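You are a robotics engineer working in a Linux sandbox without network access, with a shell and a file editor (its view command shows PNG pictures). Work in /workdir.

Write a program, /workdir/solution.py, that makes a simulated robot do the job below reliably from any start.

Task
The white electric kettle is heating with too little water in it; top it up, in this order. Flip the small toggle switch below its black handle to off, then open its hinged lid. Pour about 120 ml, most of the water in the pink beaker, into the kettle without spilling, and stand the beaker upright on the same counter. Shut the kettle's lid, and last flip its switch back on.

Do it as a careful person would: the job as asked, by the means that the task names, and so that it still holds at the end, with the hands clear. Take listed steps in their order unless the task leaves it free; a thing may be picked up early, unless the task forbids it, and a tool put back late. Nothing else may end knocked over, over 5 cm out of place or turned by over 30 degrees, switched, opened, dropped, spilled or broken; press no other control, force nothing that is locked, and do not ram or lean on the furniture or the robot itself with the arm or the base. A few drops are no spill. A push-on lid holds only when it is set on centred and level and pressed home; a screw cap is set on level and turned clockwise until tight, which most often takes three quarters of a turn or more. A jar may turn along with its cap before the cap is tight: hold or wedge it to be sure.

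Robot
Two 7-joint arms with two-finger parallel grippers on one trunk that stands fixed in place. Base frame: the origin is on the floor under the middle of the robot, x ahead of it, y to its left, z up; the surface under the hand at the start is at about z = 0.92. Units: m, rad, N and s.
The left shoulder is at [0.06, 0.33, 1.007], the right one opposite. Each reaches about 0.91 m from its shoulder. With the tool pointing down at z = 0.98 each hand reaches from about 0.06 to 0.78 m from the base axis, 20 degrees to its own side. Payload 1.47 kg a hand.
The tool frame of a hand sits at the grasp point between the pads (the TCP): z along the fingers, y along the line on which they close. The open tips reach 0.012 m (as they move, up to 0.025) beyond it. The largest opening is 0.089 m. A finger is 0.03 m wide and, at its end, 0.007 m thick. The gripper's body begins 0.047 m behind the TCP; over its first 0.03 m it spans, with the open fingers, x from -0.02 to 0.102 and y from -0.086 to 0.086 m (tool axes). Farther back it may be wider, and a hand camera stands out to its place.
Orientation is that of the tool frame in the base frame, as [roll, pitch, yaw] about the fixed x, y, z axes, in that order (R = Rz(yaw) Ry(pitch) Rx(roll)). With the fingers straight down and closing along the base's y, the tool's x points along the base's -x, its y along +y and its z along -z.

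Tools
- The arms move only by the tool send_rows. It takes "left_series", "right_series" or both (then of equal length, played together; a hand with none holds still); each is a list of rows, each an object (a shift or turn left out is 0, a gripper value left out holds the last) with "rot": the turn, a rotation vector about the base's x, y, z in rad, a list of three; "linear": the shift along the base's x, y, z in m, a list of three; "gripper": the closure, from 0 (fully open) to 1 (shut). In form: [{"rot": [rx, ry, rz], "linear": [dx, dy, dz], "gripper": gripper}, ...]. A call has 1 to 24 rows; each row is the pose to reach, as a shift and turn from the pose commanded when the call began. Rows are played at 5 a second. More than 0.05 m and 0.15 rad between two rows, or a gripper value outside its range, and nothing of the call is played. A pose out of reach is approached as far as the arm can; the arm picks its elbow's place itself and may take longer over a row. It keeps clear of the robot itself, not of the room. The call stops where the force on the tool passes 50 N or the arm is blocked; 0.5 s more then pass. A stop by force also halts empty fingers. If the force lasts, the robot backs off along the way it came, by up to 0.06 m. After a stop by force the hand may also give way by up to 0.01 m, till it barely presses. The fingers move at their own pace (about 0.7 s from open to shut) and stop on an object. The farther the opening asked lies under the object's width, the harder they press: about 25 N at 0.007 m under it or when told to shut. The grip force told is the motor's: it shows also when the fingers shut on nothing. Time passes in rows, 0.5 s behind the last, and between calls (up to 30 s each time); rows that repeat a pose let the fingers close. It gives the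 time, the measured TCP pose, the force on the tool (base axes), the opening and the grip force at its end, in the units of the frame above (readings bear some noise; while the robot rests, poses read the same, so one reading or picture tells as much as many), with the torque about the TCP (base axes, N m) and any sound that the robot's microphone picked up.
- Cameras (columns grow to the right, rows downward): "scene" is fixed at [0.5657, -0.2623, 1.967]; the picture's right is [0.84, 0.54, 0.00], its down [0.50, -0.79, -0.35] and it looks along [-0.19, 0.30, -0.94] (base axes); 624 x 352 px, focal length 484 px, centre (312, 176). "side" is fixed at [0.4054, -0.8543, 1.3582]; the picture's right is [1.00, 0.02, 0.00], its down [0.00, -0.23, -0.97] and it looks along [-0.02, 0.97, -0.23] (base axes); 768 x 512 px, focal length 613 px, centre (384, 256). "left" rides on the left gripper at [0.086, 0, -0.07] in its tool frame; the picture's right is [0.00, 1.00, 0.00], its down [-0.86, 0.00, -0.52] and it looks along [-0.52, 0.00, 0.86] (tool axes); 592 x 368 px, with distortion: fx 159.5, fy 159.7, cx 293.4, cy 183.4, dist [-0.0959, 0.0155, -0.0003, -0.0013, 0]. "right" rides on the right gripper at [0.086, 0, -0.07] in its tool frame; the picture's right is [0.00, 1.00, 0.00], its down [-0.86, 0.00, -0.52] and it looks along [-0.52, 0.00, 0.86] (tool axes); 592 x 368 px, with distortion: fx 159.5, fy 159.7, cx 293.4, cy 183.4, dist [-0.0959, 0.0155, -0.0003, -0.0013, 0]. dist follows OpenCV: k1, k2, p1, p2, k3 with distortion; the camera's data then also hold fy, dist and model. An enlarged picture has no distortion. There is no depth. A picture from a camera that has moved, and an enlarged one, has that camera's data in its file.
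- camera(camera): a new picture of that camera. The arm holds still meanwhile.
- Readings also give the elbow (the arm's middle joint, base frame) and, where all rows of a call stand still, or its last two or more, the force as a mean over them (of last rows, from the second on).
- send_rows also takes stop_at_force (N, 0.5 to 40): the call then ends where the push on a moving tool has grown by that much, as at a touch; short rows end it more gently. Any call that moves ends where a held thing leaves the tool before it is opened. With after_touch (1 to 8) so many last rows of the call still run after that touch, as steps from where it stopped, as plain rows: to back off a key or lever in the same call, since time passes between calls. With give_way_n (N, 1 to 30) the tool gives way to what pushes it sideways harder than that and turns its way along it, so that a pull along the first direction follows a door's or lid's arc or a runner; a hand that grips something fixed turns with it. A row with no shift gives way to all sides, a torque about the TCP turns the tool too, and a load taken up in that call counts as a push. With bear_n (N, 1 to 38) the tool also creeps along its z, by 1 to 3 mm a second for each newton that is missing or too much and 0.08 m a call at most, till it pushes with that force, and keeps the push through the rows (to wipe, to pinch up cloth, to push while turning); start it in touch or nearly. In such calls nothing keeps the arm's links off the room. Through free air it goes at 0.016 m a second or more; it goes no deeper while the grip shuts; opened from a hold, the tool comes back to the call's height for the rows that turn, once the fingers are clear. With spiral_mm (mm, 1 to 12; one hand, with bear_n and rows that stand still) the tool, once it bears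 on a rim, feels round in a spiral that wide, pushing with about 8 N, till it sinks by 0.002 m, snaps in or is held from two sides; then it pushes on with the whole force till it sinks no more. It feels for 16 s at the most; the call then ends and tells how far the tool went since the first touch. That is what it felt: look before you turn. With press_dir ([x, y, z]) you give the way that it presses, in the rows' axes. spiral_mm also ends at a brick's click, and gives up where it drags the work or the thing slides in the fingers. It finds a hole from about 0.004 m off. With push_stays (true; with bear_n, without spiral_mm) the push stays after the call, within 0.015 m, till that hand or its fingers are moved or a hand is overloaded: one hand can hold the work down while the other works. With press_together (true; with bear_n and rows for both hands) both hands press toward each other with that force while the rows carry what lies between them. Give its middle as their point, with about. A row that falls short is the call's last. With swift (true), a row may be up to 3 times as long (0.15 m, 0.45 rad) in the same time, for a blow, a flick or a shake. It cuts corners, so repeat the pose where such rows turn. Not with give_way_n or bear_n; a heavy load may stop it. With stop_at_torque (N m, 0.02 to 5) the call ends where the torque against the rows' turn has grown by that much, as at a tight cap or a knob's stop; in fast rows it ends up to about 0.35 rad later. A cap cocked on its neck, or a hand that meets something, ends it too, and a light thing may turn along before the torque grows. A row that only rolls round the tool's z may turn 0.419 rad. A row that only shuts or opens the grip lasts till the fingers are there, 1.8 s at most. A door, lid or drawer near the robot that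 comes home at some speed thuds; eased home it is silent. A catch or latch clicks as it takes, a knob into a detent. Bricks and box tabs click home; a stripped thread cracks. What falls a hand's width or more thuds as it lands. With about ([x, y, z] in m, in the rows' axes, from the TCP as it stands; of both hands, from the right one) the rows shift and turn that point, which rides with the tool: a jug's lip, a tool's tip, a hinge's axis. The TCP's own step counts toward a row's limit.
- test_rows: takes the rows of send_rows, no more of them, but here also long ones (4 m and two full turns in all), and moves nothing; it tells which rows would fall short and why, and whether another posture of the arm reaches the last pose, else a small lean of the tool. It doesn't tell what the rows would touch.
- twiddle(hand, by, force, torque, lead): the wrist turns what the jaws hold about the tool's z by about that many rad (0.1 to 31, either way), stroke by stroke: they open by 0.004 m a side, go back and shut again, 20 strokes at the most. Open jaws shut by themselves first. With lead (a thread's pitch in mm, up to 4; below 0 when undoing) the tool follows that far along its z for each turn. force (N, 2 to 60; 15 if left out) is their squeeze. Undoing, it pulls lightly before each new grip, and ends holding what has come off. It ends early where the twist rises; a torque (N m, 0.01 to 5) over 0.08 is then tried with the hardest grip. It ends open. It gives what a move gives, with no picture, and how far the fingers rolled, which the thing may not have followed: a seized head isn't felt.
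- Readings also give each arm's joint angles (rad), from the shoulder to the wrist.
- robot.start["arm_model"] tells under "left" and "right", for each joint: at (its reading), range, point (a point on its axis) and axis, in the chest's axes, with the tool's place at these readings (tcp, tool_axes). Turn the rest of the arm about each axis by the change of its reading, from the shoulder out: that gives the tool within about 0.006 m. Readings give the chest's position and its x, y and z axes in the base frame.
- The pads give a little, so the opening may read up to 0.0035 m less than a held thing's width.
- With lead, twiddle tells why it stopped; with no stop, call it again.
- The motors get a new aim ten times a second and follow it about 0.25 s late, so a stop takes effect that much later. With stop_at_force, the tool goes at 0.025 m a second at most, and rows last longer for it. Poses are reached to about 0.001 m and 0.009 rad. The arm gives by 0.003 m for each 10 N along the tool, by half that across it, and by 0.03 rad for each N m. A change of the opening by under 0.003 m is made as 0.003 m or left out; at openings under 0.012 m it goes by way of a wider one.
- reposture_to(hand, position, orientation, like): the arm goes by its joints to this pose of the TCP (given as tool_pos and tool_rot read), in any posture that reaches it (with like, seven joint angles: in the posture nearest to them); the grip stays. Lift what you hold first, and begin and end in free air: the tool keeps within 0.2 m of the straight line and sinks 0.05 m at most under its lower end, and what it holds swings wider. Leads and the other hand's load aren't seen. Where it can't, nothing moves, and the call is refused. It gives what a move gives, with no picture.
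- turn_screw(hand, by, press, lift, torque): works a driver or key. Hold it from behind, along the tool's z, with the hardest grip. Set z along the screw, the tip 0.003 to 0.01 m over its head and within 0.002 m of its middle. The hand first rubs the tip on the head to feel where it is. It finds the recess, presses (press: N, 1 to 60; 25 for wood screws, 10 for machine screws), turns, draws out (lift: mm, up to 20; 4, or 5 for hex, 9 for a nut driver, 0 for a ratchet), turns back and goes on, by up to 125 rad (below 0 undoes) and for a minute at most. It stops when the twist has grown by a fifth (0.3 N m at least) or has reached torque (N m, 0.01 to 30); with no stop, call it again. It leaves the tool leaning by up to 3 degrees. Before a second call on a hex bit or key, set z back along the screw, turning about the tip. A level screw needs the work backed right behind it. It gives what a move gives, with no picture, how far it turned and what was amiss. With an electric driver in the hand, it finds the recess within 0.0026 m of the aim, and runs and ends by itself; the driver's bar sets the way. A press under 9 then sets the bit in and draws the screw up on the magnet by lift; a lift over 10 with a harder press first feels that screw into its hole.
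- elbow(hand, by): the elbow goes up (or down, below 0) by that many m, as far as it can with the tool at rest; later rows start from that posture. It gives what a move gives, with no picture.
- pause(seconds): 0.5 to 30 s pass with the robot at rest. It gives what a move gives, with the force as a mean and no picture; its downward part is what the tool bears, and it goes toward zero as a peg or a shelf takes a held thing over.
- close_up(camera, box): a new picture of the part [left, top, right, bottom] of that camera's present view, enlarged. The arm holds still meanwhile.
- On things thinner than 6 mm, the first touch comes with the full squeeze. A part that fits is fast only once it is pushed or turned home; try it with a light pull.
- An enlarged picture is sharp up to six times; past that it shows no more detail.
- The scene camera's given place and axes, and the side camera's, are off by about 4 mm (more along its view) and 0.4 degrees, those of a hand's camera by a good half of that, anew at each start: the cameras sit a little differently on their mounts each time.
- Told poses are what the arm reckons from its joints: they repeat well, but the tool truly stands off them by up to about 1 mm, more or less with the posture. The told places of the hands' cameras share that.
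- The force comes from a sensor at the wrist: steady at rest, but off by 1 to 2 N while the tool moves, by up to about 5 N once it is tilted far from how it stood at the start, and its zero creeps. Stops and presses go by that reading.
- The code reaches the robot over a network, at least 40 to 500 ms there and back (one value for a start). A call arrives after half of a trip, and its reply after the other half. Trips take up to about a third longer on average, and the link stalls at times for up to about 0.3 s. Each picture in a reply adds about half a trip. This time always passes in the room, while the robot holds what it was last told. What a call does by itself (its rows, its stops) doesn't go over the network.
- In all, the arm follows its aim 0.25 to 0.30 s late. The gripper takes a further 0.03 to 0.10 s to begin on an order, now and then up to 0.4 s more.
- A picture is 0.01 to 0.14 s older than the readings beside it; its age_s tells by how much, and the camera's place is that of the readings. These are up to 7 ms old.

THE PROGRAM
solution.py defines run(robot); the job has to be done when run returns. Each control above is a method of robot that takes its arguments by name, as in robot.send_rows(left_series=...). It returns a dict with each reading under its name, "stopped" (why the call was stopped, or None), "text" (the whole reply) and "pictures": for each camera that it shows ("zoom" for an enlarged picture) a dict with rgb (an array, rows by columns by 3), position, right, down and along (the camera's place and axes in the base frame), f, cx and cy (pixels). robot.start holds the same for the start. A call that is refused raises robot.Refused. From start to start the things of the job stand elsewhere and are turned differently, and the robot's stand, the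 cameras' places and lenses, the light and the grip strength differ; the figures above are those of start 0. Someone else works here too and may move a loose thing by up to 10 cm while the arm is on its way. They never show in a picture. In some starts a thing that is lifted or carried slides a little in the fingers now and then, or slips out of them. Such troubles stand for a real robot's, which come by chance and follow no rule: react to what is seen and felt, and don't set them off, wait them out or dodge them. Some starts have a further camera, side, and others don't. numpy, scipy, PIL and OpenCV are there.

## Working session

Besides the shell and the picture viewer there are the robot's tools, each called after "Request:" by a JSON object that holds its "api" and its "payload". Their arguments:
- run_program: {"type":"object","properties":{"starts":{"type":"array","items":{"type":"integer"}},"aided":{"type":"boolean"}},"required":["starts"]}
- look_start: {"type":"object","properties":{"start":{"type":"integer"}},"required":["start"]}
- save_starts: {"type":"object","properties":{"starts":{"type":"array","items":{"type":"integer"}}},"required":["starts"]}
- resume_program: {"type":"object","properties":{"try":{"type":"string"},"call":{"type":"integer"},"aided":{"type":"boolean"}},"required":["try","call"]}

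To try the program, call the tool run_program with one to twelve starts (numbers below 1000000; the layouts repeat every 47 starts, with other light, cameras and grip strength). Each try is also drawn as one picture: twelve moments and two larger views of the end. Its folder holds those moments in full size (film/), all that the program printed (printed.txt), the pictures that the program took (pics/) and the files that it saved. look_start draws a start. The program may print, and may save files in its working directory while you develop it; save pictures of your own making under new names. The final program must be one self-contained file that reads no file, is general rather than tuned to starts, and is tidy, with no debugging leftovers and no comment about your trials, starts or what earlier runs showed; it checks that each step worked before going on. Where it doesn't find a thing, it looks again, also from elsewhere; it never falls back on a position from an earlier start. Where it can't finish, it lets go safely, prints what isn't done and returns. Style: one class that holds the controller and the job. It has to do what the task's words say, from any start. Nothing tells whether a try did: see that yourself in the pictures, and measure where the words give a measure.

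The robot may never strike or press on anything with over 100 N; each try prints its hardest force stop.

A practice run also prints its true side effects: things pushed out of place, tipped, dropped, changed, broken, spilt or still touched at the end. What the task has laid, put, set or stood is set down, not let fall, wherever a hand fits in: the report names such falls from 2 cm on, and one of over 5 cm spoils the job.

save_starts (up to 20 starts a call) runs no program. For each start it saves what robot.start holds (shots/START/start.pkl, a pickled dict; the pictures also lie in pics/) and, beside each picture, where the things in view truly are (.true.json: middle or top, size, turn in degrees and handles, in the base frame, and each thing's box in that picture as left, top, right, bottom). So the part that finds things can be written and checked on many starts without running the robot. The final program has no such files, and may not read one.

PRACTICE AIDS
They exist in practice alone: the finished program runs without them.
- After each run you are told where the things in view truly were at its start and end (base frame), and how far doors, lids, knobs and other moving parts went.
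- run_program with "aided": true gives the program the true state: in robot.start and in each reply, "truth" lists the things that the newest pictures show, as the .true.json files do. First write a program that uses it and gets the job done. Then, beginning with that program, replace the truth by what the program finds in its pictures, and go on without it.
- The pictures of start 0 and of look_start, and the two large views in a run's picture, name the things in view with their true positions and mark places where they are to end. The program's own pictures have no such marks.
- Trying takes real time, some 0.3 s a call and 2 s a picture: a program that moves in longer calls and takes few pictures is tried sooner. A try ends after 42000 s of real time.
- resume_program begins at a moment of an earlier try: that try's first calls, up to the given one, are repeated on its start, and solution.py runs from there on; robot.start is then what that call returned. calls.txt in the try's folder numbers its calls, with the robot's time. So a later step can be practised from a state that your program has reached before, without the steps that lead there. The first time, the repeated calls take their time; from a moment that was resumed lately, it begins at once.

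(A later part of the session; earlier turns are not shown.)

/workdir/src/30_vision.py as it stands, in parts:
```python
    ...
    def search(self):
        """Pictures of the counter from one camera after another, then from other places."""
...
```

View /tmp/t.png

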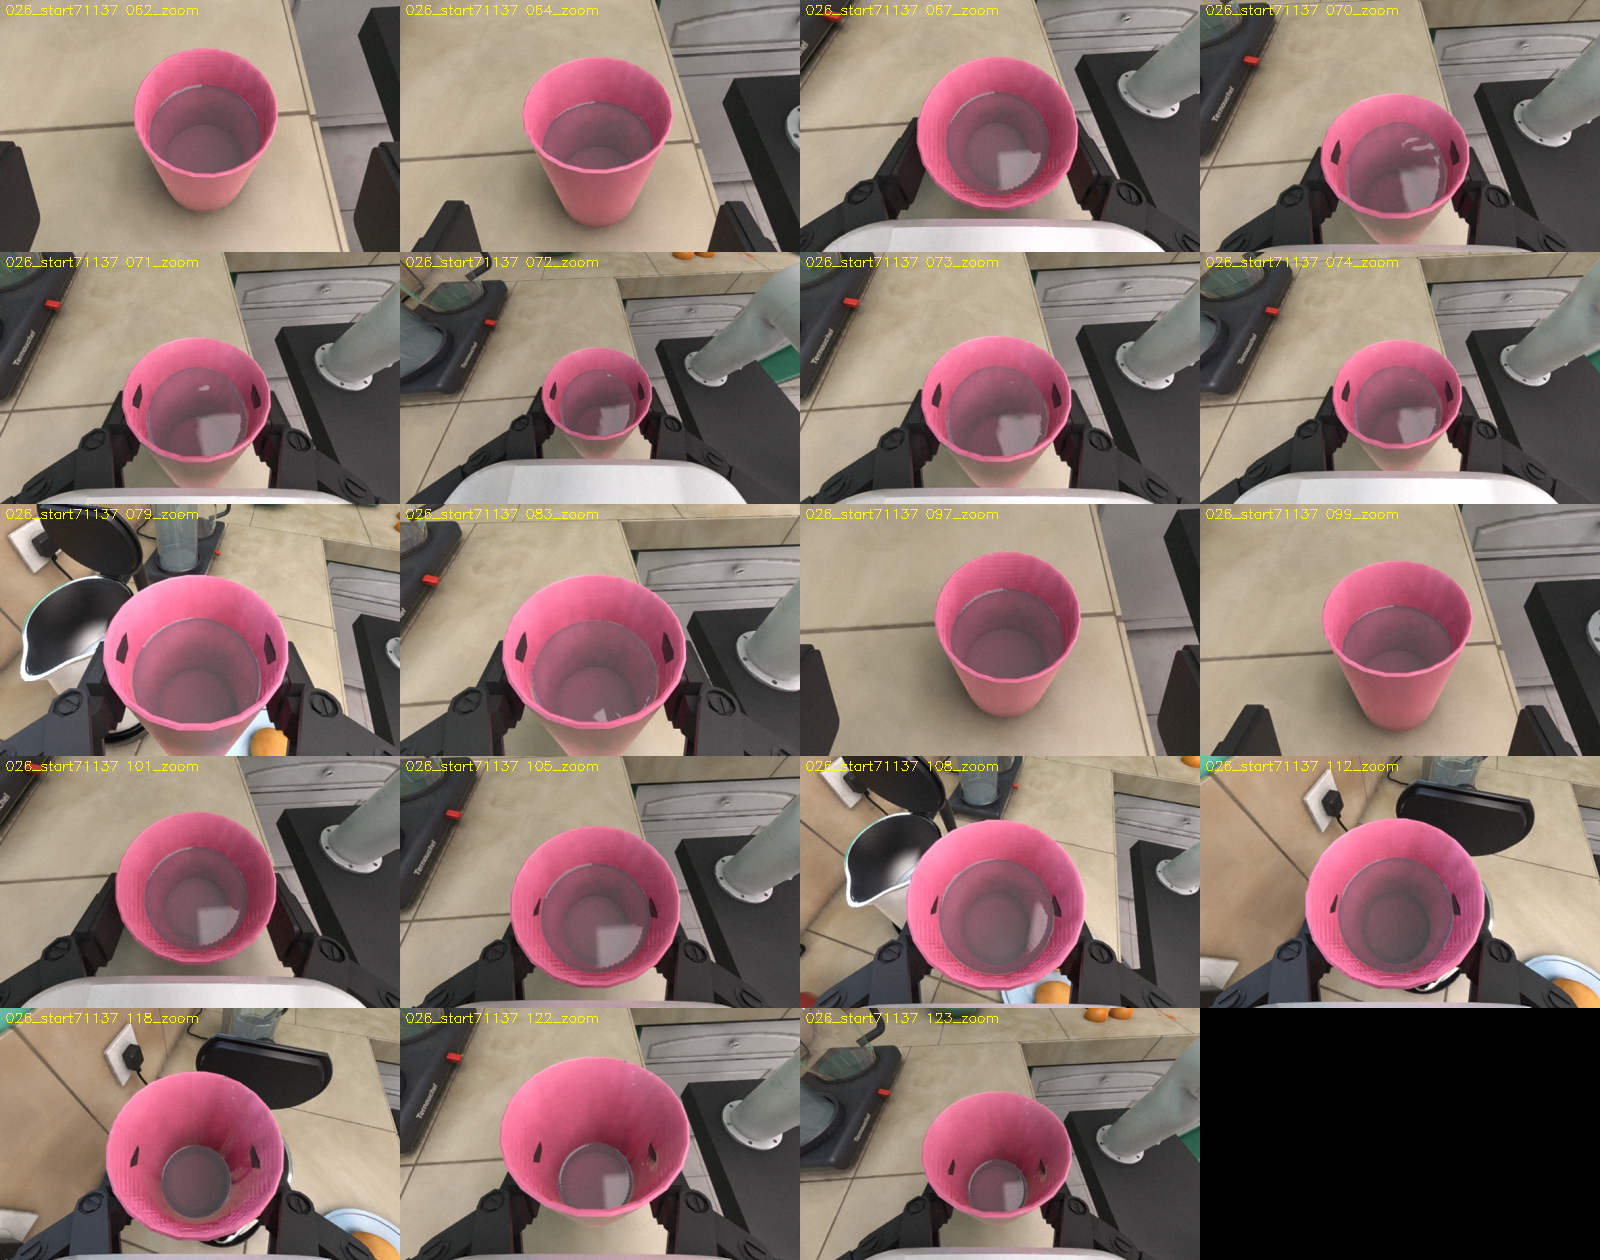

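Request:
{"api": "run_program", "payload": {"starts": [261586,309198,356812,404424,737666,785295,832908]}}

```text
start 261586: the program ran to its end; ended at 241 s after 106 calls; force stops 0; side effects: none; picture: runs/027_start261586/film.png
truly, at the start (base frame, m): electric kettle switch middle [0.564, 0.013, 0.949], turned to 14.0 degrees (shut 0.0, open 14.0); electric kettle lid middle [0.661, 0.065, 1.135], turned to -0.0 degrees (shut 0.0, open 82.0); pink plastic beaker middle [0.39, -0.118, 0.968], turned 29.0 degrees; electric kettle middle [0.66, 0.037, 1.034], turned -90.0 degrees; street counter top [0.4, 0.2, 0.92], turned 90.0 degrees; bread roll middle [0.401, 0.095, 0.944]; bread roll middle [0.396, 0.168, 0.944]; enamel plate middle [0.4, 0.13, 0.929], turned 90.0 degrees
truly, at the end (base frame, m): electric kettle switch middle [0.565, 0.013, 0.949], turned to 14.0 degrees (shut 0.0, open 14.0); electric kettle lid middle [0.661, 0.063, 1.135], turned to -0.0 degrees (shut 0.0, open 82.0); pink plastic beaker middle [0.395, -0.125, 0.968], turned 26.0 degrees; electric kettle middle [0.66, 0.035, 1.034], turned -91.0 degrees; street counter top [0.4, 0.2, 0.92], turned 90.0 degrees
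truly, parts that move: electric kettle switch turns from 0 (shut) to 14 (open) degrees: 14 at the start, -0 to 14 on the way, 14 at the end; electric kettle lid turns from 0 (shut) to 82 (open) degrees: -0 at the start, -0 to 82 on the way, -0 at the end; lowest louvre of the street window turns from 0 (shut) to 70 (open) degrees: 35 at the start, 35 to 35 on the way, 35 at the end; sandwich press switch turns from -7 (shut) to 7 (open) degrees: -7 at the start, -7 to -7 on the way, -7 at the end; third street counter drawer slides from 0 (shut) to 370 (open) mm: 0 at the start, 0 to 0 on the way, 0 at the end; coffee maker switch turns from 0 (shut) to 44 (open) degrees: -0 at the start, -0 to -0 on the way, -0 at the end; sandwich press lid turns from 0 (shut) to 100 (open) degrees: -0 at the start, -0 to -0 on the way, -0 at the end; street window lever turns from 0 (shut) to 70 (open) degrees: 35 at the start, 35 to 35 on the way, 35 at the end
Done: 124 ml poured.

start 309198: the program ran to its end; ended at 250 s after 132 calls; force stops 0; side effects: none; picture: runs/027_start309198/film.png
truly, at the start (base frame, m): electric kettle switch middle [0.564, -0.037, 0.949], turned to 14.0 degrees (shut 0.0, open 14.0); electric kettle lid middle [0.661, 0.015, 1.135], turned to -0.0 degrees (shut 0.0, open 82.0); pink plastic beaker middle [0.444, -0.276, 0.968], turned -86.0 degrees; electric kettle middle [0.66, -0.013, 1.034], turned -90.0 degrees; street counter top [0.4, 0.15, 0.92], turned 90.0 degrees; bread roll middle [0.396, 0.118, 0.944]; bread roll middle [0.401, 0.045, 0.944]; enamel plate middle [0.4, 0.08, 0.929], turned 90.0 degrees
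truly, at the end (base frame, m): electric kettle switch middle [0.566, -0.041, 0.949], turned to 14.0 degrees (shut 0.0, open 14.0); electric kettle lid middle [0.661, 0.012, 1.135], turned to -0.0 degrees (shut 0.0, open 82.0); pink plastic beaker middle [0.441, -0.273, 0.968], turned -75.0 degrees; electric kettle middle [0.661, -0.016, 1.034], turned -89.0 degrees; street counter top [0.4, 0.15, 0.92], turned 90.0 degrees
truly, parts that move: electric kettle switch turns from 0 (shut) to 14 (open) degrees: 14 at the start, -0 to 14 on the way, 14 at the end; electric kettle lid turns from 0 (shut) to 82 (open) degrees: -0 at the start, -0 to 81.9 on the way, -0 at the end; lowest louvre of the street window turns from 0 (shut) to 70 (open) degrees: 35 at the start, 35 to 35 on the way, 35 at the end; sandwich press switch turns from -7 (shut) to 7 (open) degrees: -7 at the start, -7 to -7 on the way, -7 at the end; coffee maker switch turns from 0 (shut) to 44 (open) degrees: -0 at the start, -0 to -0 on the way, -0 at the end; third street counter drawer slides from 0 (shut) to 370 (open) mm: 0 at the start, 0 to 0 on the way, 0 at the end; sandwich press lid turns from 0 (shut) to 100 (open) degrees: -0 at the start, -0 to -0 on the way, -0 at the end; street window lever turns from 0 (shut) to 70 (open) degrees: 35 at the start, 35 to 35 on the way, 35 at the end
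Done: 124 ml poured.

start 356812: the program ran to its end; ended at 214 s after 113 calls; force stops 0; side effects: none; picture: runs/027_start356812/film.png
truly, at the start (base frame, m): electric kettle switch middle [0.564, -0.037, 0.949], turned to 14.0 degrees (shut 0.0, open 14.0); electric kettle lid middle [0.661, 0.015, 1.135], turned to -0.0 degrees (shut 0.0, open 82.0); pink plastic beaker middle [0.335, -0.167, 0.968], turned -158.0 degrees; electric kettle middle [0.66, -0.013, 1.034], turned -90.0 degrees; street counter top [0.4, 0.15, 0.92], turned 90.0 degrees; bread roll middle [0.396, 0.118, 0.944]; bread roll middle [0.401, 0.045, 0.944]; enamel plate middle [0.4, 0.08, 0.929], turned 90.0 degrees
truly, at the end (base frame, m): electric kettle switch middle [0.567, -0.042, 0.949], turned to 14.0 degrees (shut 0.0, open 14.0); electric kettle lid middle [0.658, 0.017, 1.135], turned to -0.0 degrees (shut 0.0, open 82.0); pink plastic beaker middle [0.356, -0.172, 0.968], turned -155.0 degrees; electric kettle middle [0.66, -0.011, 1.034], turned -86.0 degrees; street counter top [0.4, 0.15, 0.92], turned 90.0 degrees
truly, parts that move: electric kettle switch turns from 0 (shut) to 14 (open) degrees: 14 at the start, -0 to 14 on the way, 14 at the end; electric kettle lid turns from 0 (shut) to 82 (open) degrees: -0 at the start, -0 to 82 on the way, -0 at the end; sandwich press switch turns from -7 (shut) to 7 (open) degrees: -7 at the start, -7 to -7 on the way, -7 at the end; lowest louvre of the street window turns from 0 (shut) to 70 (open) degrees: 35 at the start, 35 to 35 on the way, 35 at the end; second louvre of the street window turns from 0 (shut) to 70 (open) degrees: 35 at the start, 35 to 35 on the way, 35 at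 the end; coffee maker switch turns from 0 (shut) to 44 (open) degrees: -0 at the start, -0 to -0 on the way, -0 at the end; third street counter drawer slides from 0 (shut) to 370 (open) mm: 0 at the start, 0 to 0 on the way, 0 at the end; fourth street counter drawer slides from 0 (shut) to 370 (open) mm: 0 at the start, 0 to 0 on the way, 0 at the end
Done: 124 ml poured.

start 404424: the program ran to its end; ended at 228 s after 115 calls; force stops 0; side effects: none; picture: runs/027_start404424/film.png
truly, at the start (base frame, m): electric kettle switch middle [0.564, 0.013, 0.949], turned to 14.0 degrees (shut 0.0, open 14.0); electric kettle lid middle [0.661, 0.065, 1.135], turned to -0.0 degrees (shut 0.0, open 82.0); pink plastic beaker middle [0.471, -0.255, 0.968], turned 88.0 degrees; electric kettle middle [0.66, 0.037, 1.034], turned -90.0 degrees; street counter top [0.4, 0.2, 0.92], turned 90.0 degrees; bread roll middle [0.396, 0.168, 0.944]; bread roll middle [0.401, 0.095, 0.944]; enamel plate middle [0.4, 0.13, 0.929], turned 90.0 degrees
truly, at the end (base frame, m): electric kettle switch middle [0.57, 0.003, 0.949], turned to 14.0 degrees (shut 0.0, open 14.0); electric kettle lid middle [0.662, 0.062, 1.135], turned to -0.0 degrees (shut 0.0, open 82.0); pink plastic beaker middle [0.441, -0.248, 0.968], turned 64.0 degrees; electric kettle middle [0.664, 0.034, 1.034], turned -86.0 degrees; street counter top [0.4, 0.2, 0.92], turned 90.0 degrees
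truly, parts that move: electric kettle switch turns from 0 (shut) to 14 (open) degrees: 14 at the start, -0 to 14 on the way, 14 at the end; electric kettle lid turns from 0 (shut) to 82 (open) degrees: -0 at the start, -0 to 81.7 on the way, -0 at the end; lowest louvre of the street window turns from 0 (shut) to 70 (open) degrees: 35 at the start, 35 to 35 on the way, 35 at the end; second louvre of the street window turns from 0 (shut) to 70 (open) degrees: 35 at the start, 35 to 35 on the way, 35 at the end; sandwich press switch turns from -7 (shut) to 7 (open) degrees: -7 at the start, -7 to -7 on the way, -7 at the end; coffee maker switch turns from 0 (shut) to 44 (open) degrees: -0 at the start, -0 to -0 on the way, -0 at the end; third street counter drawer slides from 0 (shut) to 370 (open) mm: 0 at the start, 0 to 0 on the way, 0 at the end; sandwich press lid turns from 0 (shut) to 100 (open) degrees: -0 at the start, -0 to -0 on the way, -0 at the end
Done: 126 ml poured.

start 737666: the program ran to its end; ended at 291 s after 136 calls; force stops 0; side effects: none; picture: runs/027_start737666/film.png
truly, at the start (base frame, m): electric kettle switch middle [0.614, 0.013, 0.949], turned to 14.0 degrees (shut 0.0, open 14.0); electric kettle lid middle [0.711, 0.065, 1.135], turned to -0.0 degrees (shut 0.0, open 82.0); pink plastic beaker middle [0.543, -0.08, 0.968], turned 14.0 degrees; electric kettle middle [0.71, 0.037, 1.034], turned -90.0 degrees; street counter top [0.45, 0.2, 0.92], turned 90.0 degrees; bread roll middle [0.451, 0.095, 0.944]; bread roll middle [0.446, 0.168, 0.944]; enamel plate middle [0.45, 0.13, 0.929], turned 90.0 degrees
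truly, at the end (base frame, m): electric kettle switch middle [0.615, 0.01, 0.949], turned to 14.0 degrees (shut 0.0, open 14.0); electric kettle lid middle [0.71, 0.064, 1.135], turned to -0.0 degrees (shut 0.0, open 82.0); pink plastic beaker middle [0.489, -0.222, 0.968], turned -9.0 degrees; electric kettle middle [0.71, 0.036, 1.034], turned -88.0 degrees; street counter top [0.45, 0.2, 0.92], turned 90.0 degrees
truly, parts that move: electric kettle switch turns from 0 (shut) to 14 (open) degrees: 14 at the start, -0 to 14 on the way, 14 at the end; electric kettle lid turns from 0 (shut) to 82 (open) degrees: -0 at the start, -0 to 81.7 on the way, -0 at the end; lowest louvre of the street window turns from 0 (shut) to 70 (open) degrees: 35 at the start, 35 to 35 on the way, 35 at the end; second louvre of the street window turns from 0 (shut) to 70 (open) degrees: 35 at the start, 35 to 35 on the way, 35 at the end; coffee maker switch turns from 0 (shut) to 44 (open) degrees: -0 at the start, -0 to -0 on the way, -0 at the end; third street counter drawer slides from 0 (shut) to 370 (open) mm: 0 at the start, 0 to 0 on the way, 0 at the end; sandwich press switch turns from -7 (shut) to 7 (open) degrees: -7 at the start, -7 to -7 on the way, -7 at the end; fourth street counter drawer slides from 0 (shut) to 370 (open) mm: 0 at the start, 0 to 0 on the way, 0 at the end
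Done: 123 ml poured.

start 785295: the program ran to its end; ended at 246 s after 129 calls; force stops 0; side effects: none; picture: runs/027_start785295/film.png
truly, at the start (base frame, m): electric kettle switch middle [0.564, 0.013, 0.949], turned to 14.0 degrees (shut 0.0, open 14.0); electric kettle lid middle [0.661, 0.065, 1.135], turned to -0.0 degrees (shut 0.0, open 82.0); pink plastic beaker middle [0.441, -0.058, 0.968], turned 90.0 degrees; electric kettle middle [0.66, 0.037, 1.034], turned -90.0 degrees; street counter top [0.4, 0.2, 0.92], turned 90.0 degrees; bread roll middle [0.396, 0.168, 0.944]; bread roll middle [0.401, 0.095, 0.944]; enamel plate middle [0.4, 0.13, 0.929], turned 90.0 degrees
truly, at the end (base frame, m): electric kettle switch middle [0.566, 0.01, 0.949], turned to 14.0 degrees (shut 0.0, open 14.0); electric kettle lid middle [0.659, 0.067, 1.135], turned to -0.0 degrees (shut 0.0, open 82.0); pink plastic beaker middle [0.355, -0.053, 0.968], turned 66.0 degrees; electric kettle middle [0.66, 0.039, 1.034], turned -87.0 degrees; street counter top [0.4, 0.2, 0.92], turned 90.0 degrees
truly, parts that move: electric kettle switch turns from 0 (shut) to 14 (open) degrees: 14 at the start, -0 to 14 on the way, 14 at the end; electric kettle lid turns from 0 (shut) to 82 (open) degrees: -0 at the start, -0 to 81.9 on the way, -0 at the end; sandwich press switch turns from -7 (shut) to 7 (open) degrees: -7 at the start, -7 to -7 on the way, -7 at the end; lowest louvre of the street window turns from 0 (shut) to 70 (open) degrees: 35 at the start, 35 to 35 on the way, 35 at the end; coffee maker switch turns from 0 (shut) to 44 (open) degrees: -0 at the start, -0 to -0 on the way, -0 at the end; third street counter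 drawer slides from 0 (shut) to 370 (open) mm: 0 at the start, 0 to 0 on the way, 0 at the end; fourth street counter drawer slides from 0 (shut) to 370 (open) mm: 0 at the start, 0 to 0 on the way, 0 at the end; sandwich press lid turns from 0 (shut) to 100 (open) degrees: -0 at the start, -0 to -0 on the way, -0 at the end
Done: 122 ml poured.

start 832908: the program ran to its end; ended at 257 s after 126 calls; force stops 0; side effects: none; picture: runs/027_start832908/film.png
truly, at the start (base frame, m): electric kettle switch middle [0.564, 0.013, 0.949], turned to 14.0 degrees (shut 0.0, open 14.0); electric kettle lid middle [0.661, 0.065, 1.135], turned to -0.0 degrees (shut 0.0, open 82.0); pink plastic beaker middle [0.474, -0.054, 0.968], turned -99.0 degrees; electric kettle middle [0.66, 0.037, 1.034], turned -90.0 degrees; street counter top [0.4, 0.2, 0.92], turned 90.0 degrees; bread roll middle [0.396, 0.168, 0.944]; bread roll middle [0.401, 0.095, 0.944]; enamel plate middle [0.4, 0.13, 0.929], turned 90.0 degrees
truly, at the end (base frame, m): electric kettle switch middle [0.567, 0.011, 0.949], turned to 14.0 degrees (shut 0.0, open 14.0); electric kettle lid middle [0.662, 0.064, 1.135], turned to -0.0 degrees (shut 0.0, open 82.0); pink plastic beaker middle [0.435, -0.286, 0.968], turned -132.0 degrees; electric kettle middle [0.662, 0.036, 1.034], turned -89.0 degrees; street counter top [0.4, 0.2, 0.92], turned 90.0 degrees
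truly, parts that move: electric kettle switch turns from 0 (shut) to 14 (open) degrees: 14 at the start, -0 to 14 on the way, 14 at the end; electric kettle lid turns from 0 (shut) to 82 (open) degrees: -0 at the start, -0 to 81.9 on the way, -0 at the end; lowest louvre of the street window turns from 0 (shut) to 70 (open) degrees: 35 at the start, 35 to 35 on the way, 35 at the end; second louvre of the street window turns from 0 (shut) to 70 (open) degrees: 35 at the start, 35 to 35 on the way, 35 at the end; coffee maker switch turns from 0 (shut) to 44 (open) degrees: -0 at the start, -0 to -0 on the way, -0 at the end; third street counter drawer slides from 0 (shut) to 370 (open) mm: 0 at the start, 0 to 0 on the way, 0 at the end; sandwich press switch turns from -7 (shut) to 7 (open) degrees: -7 at the start, -7 to -7 on the way, -7 at the end; fourth street counter drawer slides from 0 (shut) to 370 (open) mm: 0 at the start, 0 to 0 on the way, 0 at the end
Done: 123 ml poured.
```

```bash
cd /workdir && cat > /tmp/chk.py <<'E'
import glob,os,re
for d in sorted(glob.glob('runs/026_*')+glob.glob('runs/027_*')):
    L=[l.split() for l in open(d+'/calls.txt')]
    s=''.join({'reposture_to':'R','camera':'c','close_up':'z','send_rows':'s','pause':'P'}.get(l[3],'?') for l in L)
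    # lamp check after first flip: first "sRzR" pattern
    m=re.search(r'ssssR+z',s)
    print(d[5:], len(L), 'lamp check at', L[m.end()-1][1], s)
E
python /tmp/chk.py; sed -n 1,214p src/30_vision.py
```

```text
026_start118749 113 lamp check at 38.7 RcRRzRzcRccssssssRzRsRsssRssssssssssssRRRzRccsRRRzszszssszssPzsPzsssPzsszssssRRcRRRRRsssssssssssRRzRcRccssssssRzR
026_start166361 110 lamp check at 32.2 RcRRzRzcRccssssssRzRsRsssRssssssssssssRRRzRccsRRzszszsszssPzsPzsssPzsszssssRRcRRssssssssssRRRRzRcRRccssssssRzR
026_start213973 112 lamp check at 37.4 RcRRzRRzcRccsssssssRzRsRRsssRsssssssssssRRRzRccsRRzszszsszssPzsPzsssPzsszssssRRcRRssssssssssRRRRzRcRRccssssssRzR
026_start23524 115 lamp check at 34.5 RcRRzRzcRRccccssssssssRRzRsRsssRsssssssssssRRRzRcccsRRzszszsszsPzsPzsssPzsszssssRRcRRRssssssssssRRRzRcRccssssssRzRR
026_start71137 152 lamp check at 32.2 RcRRzRzcRccsssssssRzRsRsssRsssssssssssRRRzRccsRRzszszsszzzzzsPzsszssssRRccRRzszszsszsPzsPzsssPzsszzssssRRcRRssssssssssRRRRzRcRRccsssssssRzRcRccssssssRzR
027_start261586 106 lamp check at 35.7 RcRRzRzcRccssssssRzRsRsssRssssssssssRRRzRccsRzszszsszsPzsPzsssPzsszssssRcRRRRRssssssssssRRRzRcRccssssssRzR
027_start309198 132 lamp check at 31.4 RcRRzRzcRccsssssssRzRsRsssRsssssssssssRRRRzRccsRRzszszsszssssRRccRRzszszsszssPzsPzsssPzsszssssRRcRRRRsssssssssssRRRRzRcRRccssssssRzR
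027_start356812 113 lamp check at 31.4 RcRRzRzccRcccsssssssRzRsRsssRssssssssssRRRRzRccsRRzszszsszsPzsPzsssPzsszssssRRcRRsssssssssssRRRzRcRRccccssssssRzR
027_start404424 114 lamp check at 32.9 RcRRzRzcRccsssssssRzRsRRsssRssssssssssssRRRzRRccsRRzszszsszssPzsPzsssPzsszssssRRcRRsssssssssssRRRRzRcRccsssssssRzR
027_start737666 135 lamp check at 75.4 RcRRzRRzcccRRzszszsszszsssscRccssssssRzRRRsRRsssRssssssssssssRRRzRccsRRzszszsszssPzsPzsssPzsszssssRRcRRsssssssssssRRRRzRcRRccssssssRzRR
027_start785295 128 lamp check at 56.3 RcRRzRzcccRzszszsszszsssscRccssssssRzRsRsssRsssssssssssRRRzRccsRzszszsszsPzsPzsssPzsszssssRcRRRRRRsssssssssssRRzRcRccccssssssRzR
027_start832908 126 lamp check at 60.5 RcRRzRzccRzszszsszszsssscRccssssssRzRsRsssRsssssssssssRRRzRccsRRzszszsszssPzsPzsssPzsszssssRRcRRRRsssssssssssRRzRcRccssssssRzR
    # ------------------------------------------------------------------ pictures

    @staticmethod
    def colours(view, blur):
        """Logarithms of red, green and blue."""
        return np.log(cv2.GaussianBlur(view["rgb"].astype(np.float32), (0, 0), blur) + 6)

    def load_camera(self, name, view):
        """A camera's data with its colour cast; those of a hand's camera in the tool frame."""
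        position, rotation = self.pose(name) if name in HANDS else (np.zeros(3), np.eye(3))
        colours = self.colours(view, 1.0)
        return dict(view, position=(view["position"] - position) @ rotation,
                    cast=np.median(colours - colours[..., 1:2], axis=(0, 1)), offset=np.zeros(3),
                    **{axis: np.array(view[axis]) @ rotation for axis in AXES})

    @staticmethod
    def project(view, points):
        """The pixels (column, row) at which points appear."""
        x, y, z = ((points - np.array(view["position"])) @ np.array(view[axis]) for axis in AXES)
        x, y = x / np.maximum(z, 1e-3), y / np.maximum(z, 1e-3)
        k1, k2 = view.get("dist", (0, 0))[:2]
        square = x * x + y * y
        scale = view["f"] * (1 + k1 * square + k2 * square ** 2)
        return np.stack([view["cx"] + scale * x, view["cy"] + scale * y], -1)

    def sample(self, view, image, points):
        """The image's values where these points appear, NaN beyond its border."""
        pixels = self.project(view, points) - 0.5
        return ndimage.map_coordinates(image, [pixels[..., 1], pixels[..., 0]], order=1, cval=np.nan)

    def look(self, camera, point=None, half=0.0):
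        """A new picture; with a point, enlarged to what lies within half of it."""
        lens = self.cameras[camera]
        position, rotation = self.pose(camera) if camera in HANDS else (np.zeros(3), np.eye(3))
        view = dict(lens, position=position + rotation @ lens["position"],
                    **{axis: rotation @ lens[axis] for axis in AXES})
        pixels = np.zeros((1, 2))
        if point is not None:
            ring = [view[axis] * side * half for axis in AXES[:2] for side in (-1, 1)]
            pixels = np.clip(self.project(view, point + np.array(ring)), 0, view["rgb"].shape[1::-1])
        if np.ptp(pixels, axis=0).min() > 16:
            box = [int(edge) for edge in (*pixels.min(0), *pixels.max(0))]
            view = self.call("close_up", camera=camera, box=box)["pictures"]["zoom"]
        else:
            view = self.call("camera", camera=camera)["pictures"][camera]
        return dict(view, cast=lens["cast"], position=view["position"] + rotation @ lens["offset"])

    def peer(self, hand, point, yaw=0.0):
        """Take the hand's camera over this point, facing about so. False if there is no way."""
        bearing = np.arctan2(*(point - self.arms[hand]["points"][1])[1::-1])
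        askew = (yaw - bearing + np.pi) % (2 * np.pi) - np.pi
        options = []
        for share, pitch in itertools.product((1.0, 0.75, 0.5, 0.0), np.radians([40, 55])):
            rotation = self.aim(bearing + share * askew, pitch)
            tcp = np.array([*point[:2], COUNTER + 0.50]) - rotation @ self.cameras[hand]["position"]
            options.append(((1 - share) * abs(askew) - pitch, [(tcp, rotation)], None))
        ways = self.plan(hand, options, self.hand_balls(self.width(hand)))
        return any(self.reposture(hand, trail[0]) for _, _, trail in ways[:4])

    def search(self):
        """Pictures of the counter from one camera after another, then from other places."""
        for camera in sorted(self.cameras, key=lambda name: (name in HANDS, name)):
            yield self.look(camera)
        for x, y in itertools.product((0.55, 0.35), (0.0, -0.25, 0.25)):
            hand = "left" if y > 0 else "right"
            view = self.peer(hand, np.array([x, y, COUNTER])) and self.look(hand)
            self.park(hand)
            if view:
                yield view

    # ------------------------------------------------------------------ seeing the beaker

    def pink_outlines(self, view):
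        """For each pink patch, the lines of sight (right, down, 1) to its convex outline."""
        red, green, blue = np.moveaxis(self.colours(view, 0.7) - view["cast"], -1, 0)
        pink = np.minimum(red - green, 3 * (blue - green)) > 0.25
        rosy = (red - green > 0.25) & (blue > green)
        patches, _ = ndimage.label(cv2.morphologyEx(np.uint8(pink), cv2.MORPH_CLOSE, np.ones((3, 3))))
        lens = np.array([[view["f"], 0, view["cx"]], [0, view["f"], view["cy"]], [0, 0, 1]])
        sizes = np.bincount(patches.ravel())
        for label in [label for label in np.argsort(-sizes) if label and sizes[label] > 30][:6]:
            patch = patches == label
            bright = rosy & (red > np.percentile(red[patch], 85) - 0.75)  # not its gleam on the fingers
            parts, _ = ndimage.label(bright, np.ones((3, 3)))
            shares = np.bincount(parts[patch & bright], minlength=2)
            pixels = np.argwhere(np.isin(parts, np.flatnonzero(shares > 0.1 * shares.max())))
            if len(pixels) > 20:
                hull = cv2.convexHull(np.float32(pixels[:, ::-1] + 0.5))
                yield cv2.undistortPoints(hull, lens, np.float64(view.get("dist", np.zeros(5))))[:, 0]

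    def cup_circle(self, pose, depth, radius, count=72):
        """Points round the beaker, so far under its rim."""
        ring = self.heading(np.arange(count) * 2 * np.pi / count)
        points = np.multiply.outer(radius, ring) - np.multiply.outer(depth, UP)[..., None, :]
        return pose[0] + points @ pose[1].T

    def fit_cup(self, view, outline, pose_of, start, spread):
        """Fit the beaker's pose, given by pose_of(values), to an outline: the pose and the misfit."""
        ways = self.heading(np.arange(36) * np.pi / 18)[:, :2].T
        axes, seen = np.column_stack([view[axis] for axis in AXES]), (outline @ ways).max(0)
        distance = (pose_of(start)[0] - view["position"]) @ axes[:, 2]

        def misses(values):
            points = self.cup_circle(pose_of(values), np.array([0, CUP_H]), np.array([CUP_R, CUP_FOOT_R]))
            local = (points.reshape(-1, 3) - view["position"]) @ axes
            return (((local[:, :2] / local[:, 2:]) @ ways).max(0) - seen) * distance

        def costs(values, scale):
            return np.append(scale * np.arctan(misses(values) / scale), 2 * pixel * (values - start) / spread)

        best, pixel = start, abs(distance) / view["f"]
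        for scale in 0.004, max(0.0005, pixel):
            best = least_squares(costs, best, x_scale=spread, args=(scale,)).x
        return pose_of(best), np.percentile(abs(misses(best)), 65) / (0.0015 + pixel)

    def standing_cup(self, view):
        """Where the beaker stands upright on the counter in this picture, or None."""
        found = []
        for outline in self.pink_outlines(view):
            middle = 0.5 * (outline.min(0) + outline.max(0))
            ray = np.column_stack([view[axis] for axis in AXES]) @ [*middle, 1]
            along = (COUNTER + 0.07 - view["position"][2]) / min(ray[2], -1e-3)
            if along < 1.5:
                pose, misfit = self.fit_cup(view, outline, lambda place: self.upright(place, 0, place[2]),
                                            (view["position"] + along * ray) * (1 - UP), [0.1, 0.1, 0.002])
                found.append((misfit + abs(pose[0][2] - COUNTER - CUP_H) / 0.03, *pose[0][:2]))
        return np.array([*min(found)[1:], 0]) if found and min(found)[0] < 1 else None

    def held_cup(self, hand, in_hand):
        """Look at the beaker in the hand: its pose in the tool frame, and the ml that it holds."""
        position, rotation = self.pose(hand)
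        guess = position + rotation @ in_hand[0], rotation @ in_hand[1]

        def pose_of(values):
            return guess[0] + values[:3], self.turn([*values[3:], 0], 1) @ guess[1]

        for half in 0.05, 0.06, 0.08, 0.06, 0.07:
            view = self.look(hand, guess[0], half)
            fits = [self.fit_cup(view, outline, pose_of, np.zeros(5), np.array([0.01] * 3 + [0.05] * 2))
                    for outline in self.pink_outlines(view) if np.ptp(outline, axis=0).min() > 0.4]
            pose, misfit = min(fits, key=lambda fit: fit[1], default=(guess, 1))
            if misfit < 0.5 and np.linalg.norm(pose[1][:, 2] - guess[1][:, 2]) < 0.07:
                return (rotation.T @ (pose[0] - position), rotation.T @ pose[1]), self.water(view, pose)
            if misfit < 1:
                guess = pose
        raise self.Failed("the beaker is not seen in the hand")

    @staticmethod
    def bore(depth):
        """The beaker's inner radius so far under its rim."""
        return CUP_R - CUP_WALL + (CUP_FOOT_R - CUP_R) * depth / CUP_H

    def volume(self, level, tilt=0.0):
        """The ml under a water surface that meets the tilted beaker's axis so far under the rim."""
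        depth = (np.arange(400) + 0.5) / 400 * (CUP_H - CUP_FLOOR)
        radius = self.bore(depth)
        cut = np.clip((level - depth) / (max(np.tan(tilt), 1e-3) * radius), -1, 1)
        areas = radius ** 2 * (np.arccos(cut) - cut * np.sqrt(1 - cut ** 2))
        return 1e6 * areas.mean() * (CUP_H - CUP_FLOOR)

    def water(self, view, pose):
        """The ml in the beaker, from the ring at which its pink wall turns grey."""
        red, green, _ = np.moveaxis(self.colours(view, 1.0), -1, 0)
        pink, levels = red - green, np.arange(0.008, CUP_H - CUP_FLOOR + 0.005, 0.00025)
        ring = self.cup_circle(pose, 0.0, 1.0) - pose[0]
        ring = ring[ring @ (view["position"] - pose[0]) < 0.012]
        depth = levels[:, None] + self.bore(levels)[:, None] * ring[:, 2] / pose[1][2, 2]
        rings = pose[0] + self.bore(depth)[..., None] * ring
        found = []
        for lean in itertools.product(np.linspace(-0.05, 0.05, 11), repeat=2):
            wall = self.sample(view, pink, rings - depth[..., None] * (pose[1][:, 2] + [*lean, 0]))
            greying = np.nan_to_num(-ndimage.gaussian_filter1d(wall, 4, 0, order=1)).clip(0).mean(1)
            found.append((greying.max(), levels[greying.argmax()]))
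        return self.volume(max(found)[1])

    def find_cup(self):
        for view in self.search():
            place = self.standing_cup(view)
            if place is not None:
                self.cup = place
                return
        raise self.Failed("the beaker is not seen standing on the counter")

    def cup_stays(self, hand):
        """Look without moving whether the beaker is still about where it was."""
        for camera in sorted(self.cameras, key=lambda name: name != hand):
            place = self.standing_cup(self.look(camera))
            if place is not None:
                return np.linalg.norm(place - self.cup) < 0.025
        return True

    def free_places(self, wish):
        """Places on bare counter before the appliances and well off the switch, nearest to wish first."""
        view, cell = self.look("scene"), 0.005
        steps = np.meshgrid(np.arange(-0.45, -0.05, cell), np.arange(-0.55, 0.2, cell), COUNTER)
        grid = self.kettle + np.stack(steps, -1).squeeze()
        colours = self.colours(view, 1.0)
        colours[..., ::2] -= colours[..., 1:2]
        seen = np.stack([self.sample(view, plane, grid) for plane in np.moveaxis(colours, -1, 0)], -1)
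        top = np.nanmedian(seen[np.linalg.norm((grid - self.kettle)[..., :2], axis=-1) < 0.3], axis=0)
        bare = (abs(seen - top) < [0.1, 0.5, 0.1]).all(-1)
        for height in np.linspace(0, CUP_H, 4):  # what the beaker itself hides counts as bare
            share = height / (view["position"][2] - COUNTER)
            behind = grid + share * (view["position"] - grid) - self.cup
            bare |= np.linalg.norm(behind[..., :2], axis=-1) < CUP_R + 0.012
        room = cell * ndimage.distance_transform_edt(~ndimage.binary_opening(~bare, np.ones((3, 3))))
        to_switch = np.linalg.norm((grid - self.on_switch(PADDLE_OUT, 0, 0, 0))[..., :2], axis=-1)
        good = (room > 0.065) & (to_switch > 0.2) & (abs(self.kettle[0] - 0.26 - grid[..., 0]) < 0.045)
        places = []
        for place in sorted(grid[good] * (1 - UP), key=lambda place: np.linalg.norm(place - wish)):
            if all(np.linalg.norm(place - other) > 0.04 for other in places):
                places.append(place)
        return places[:4]
```

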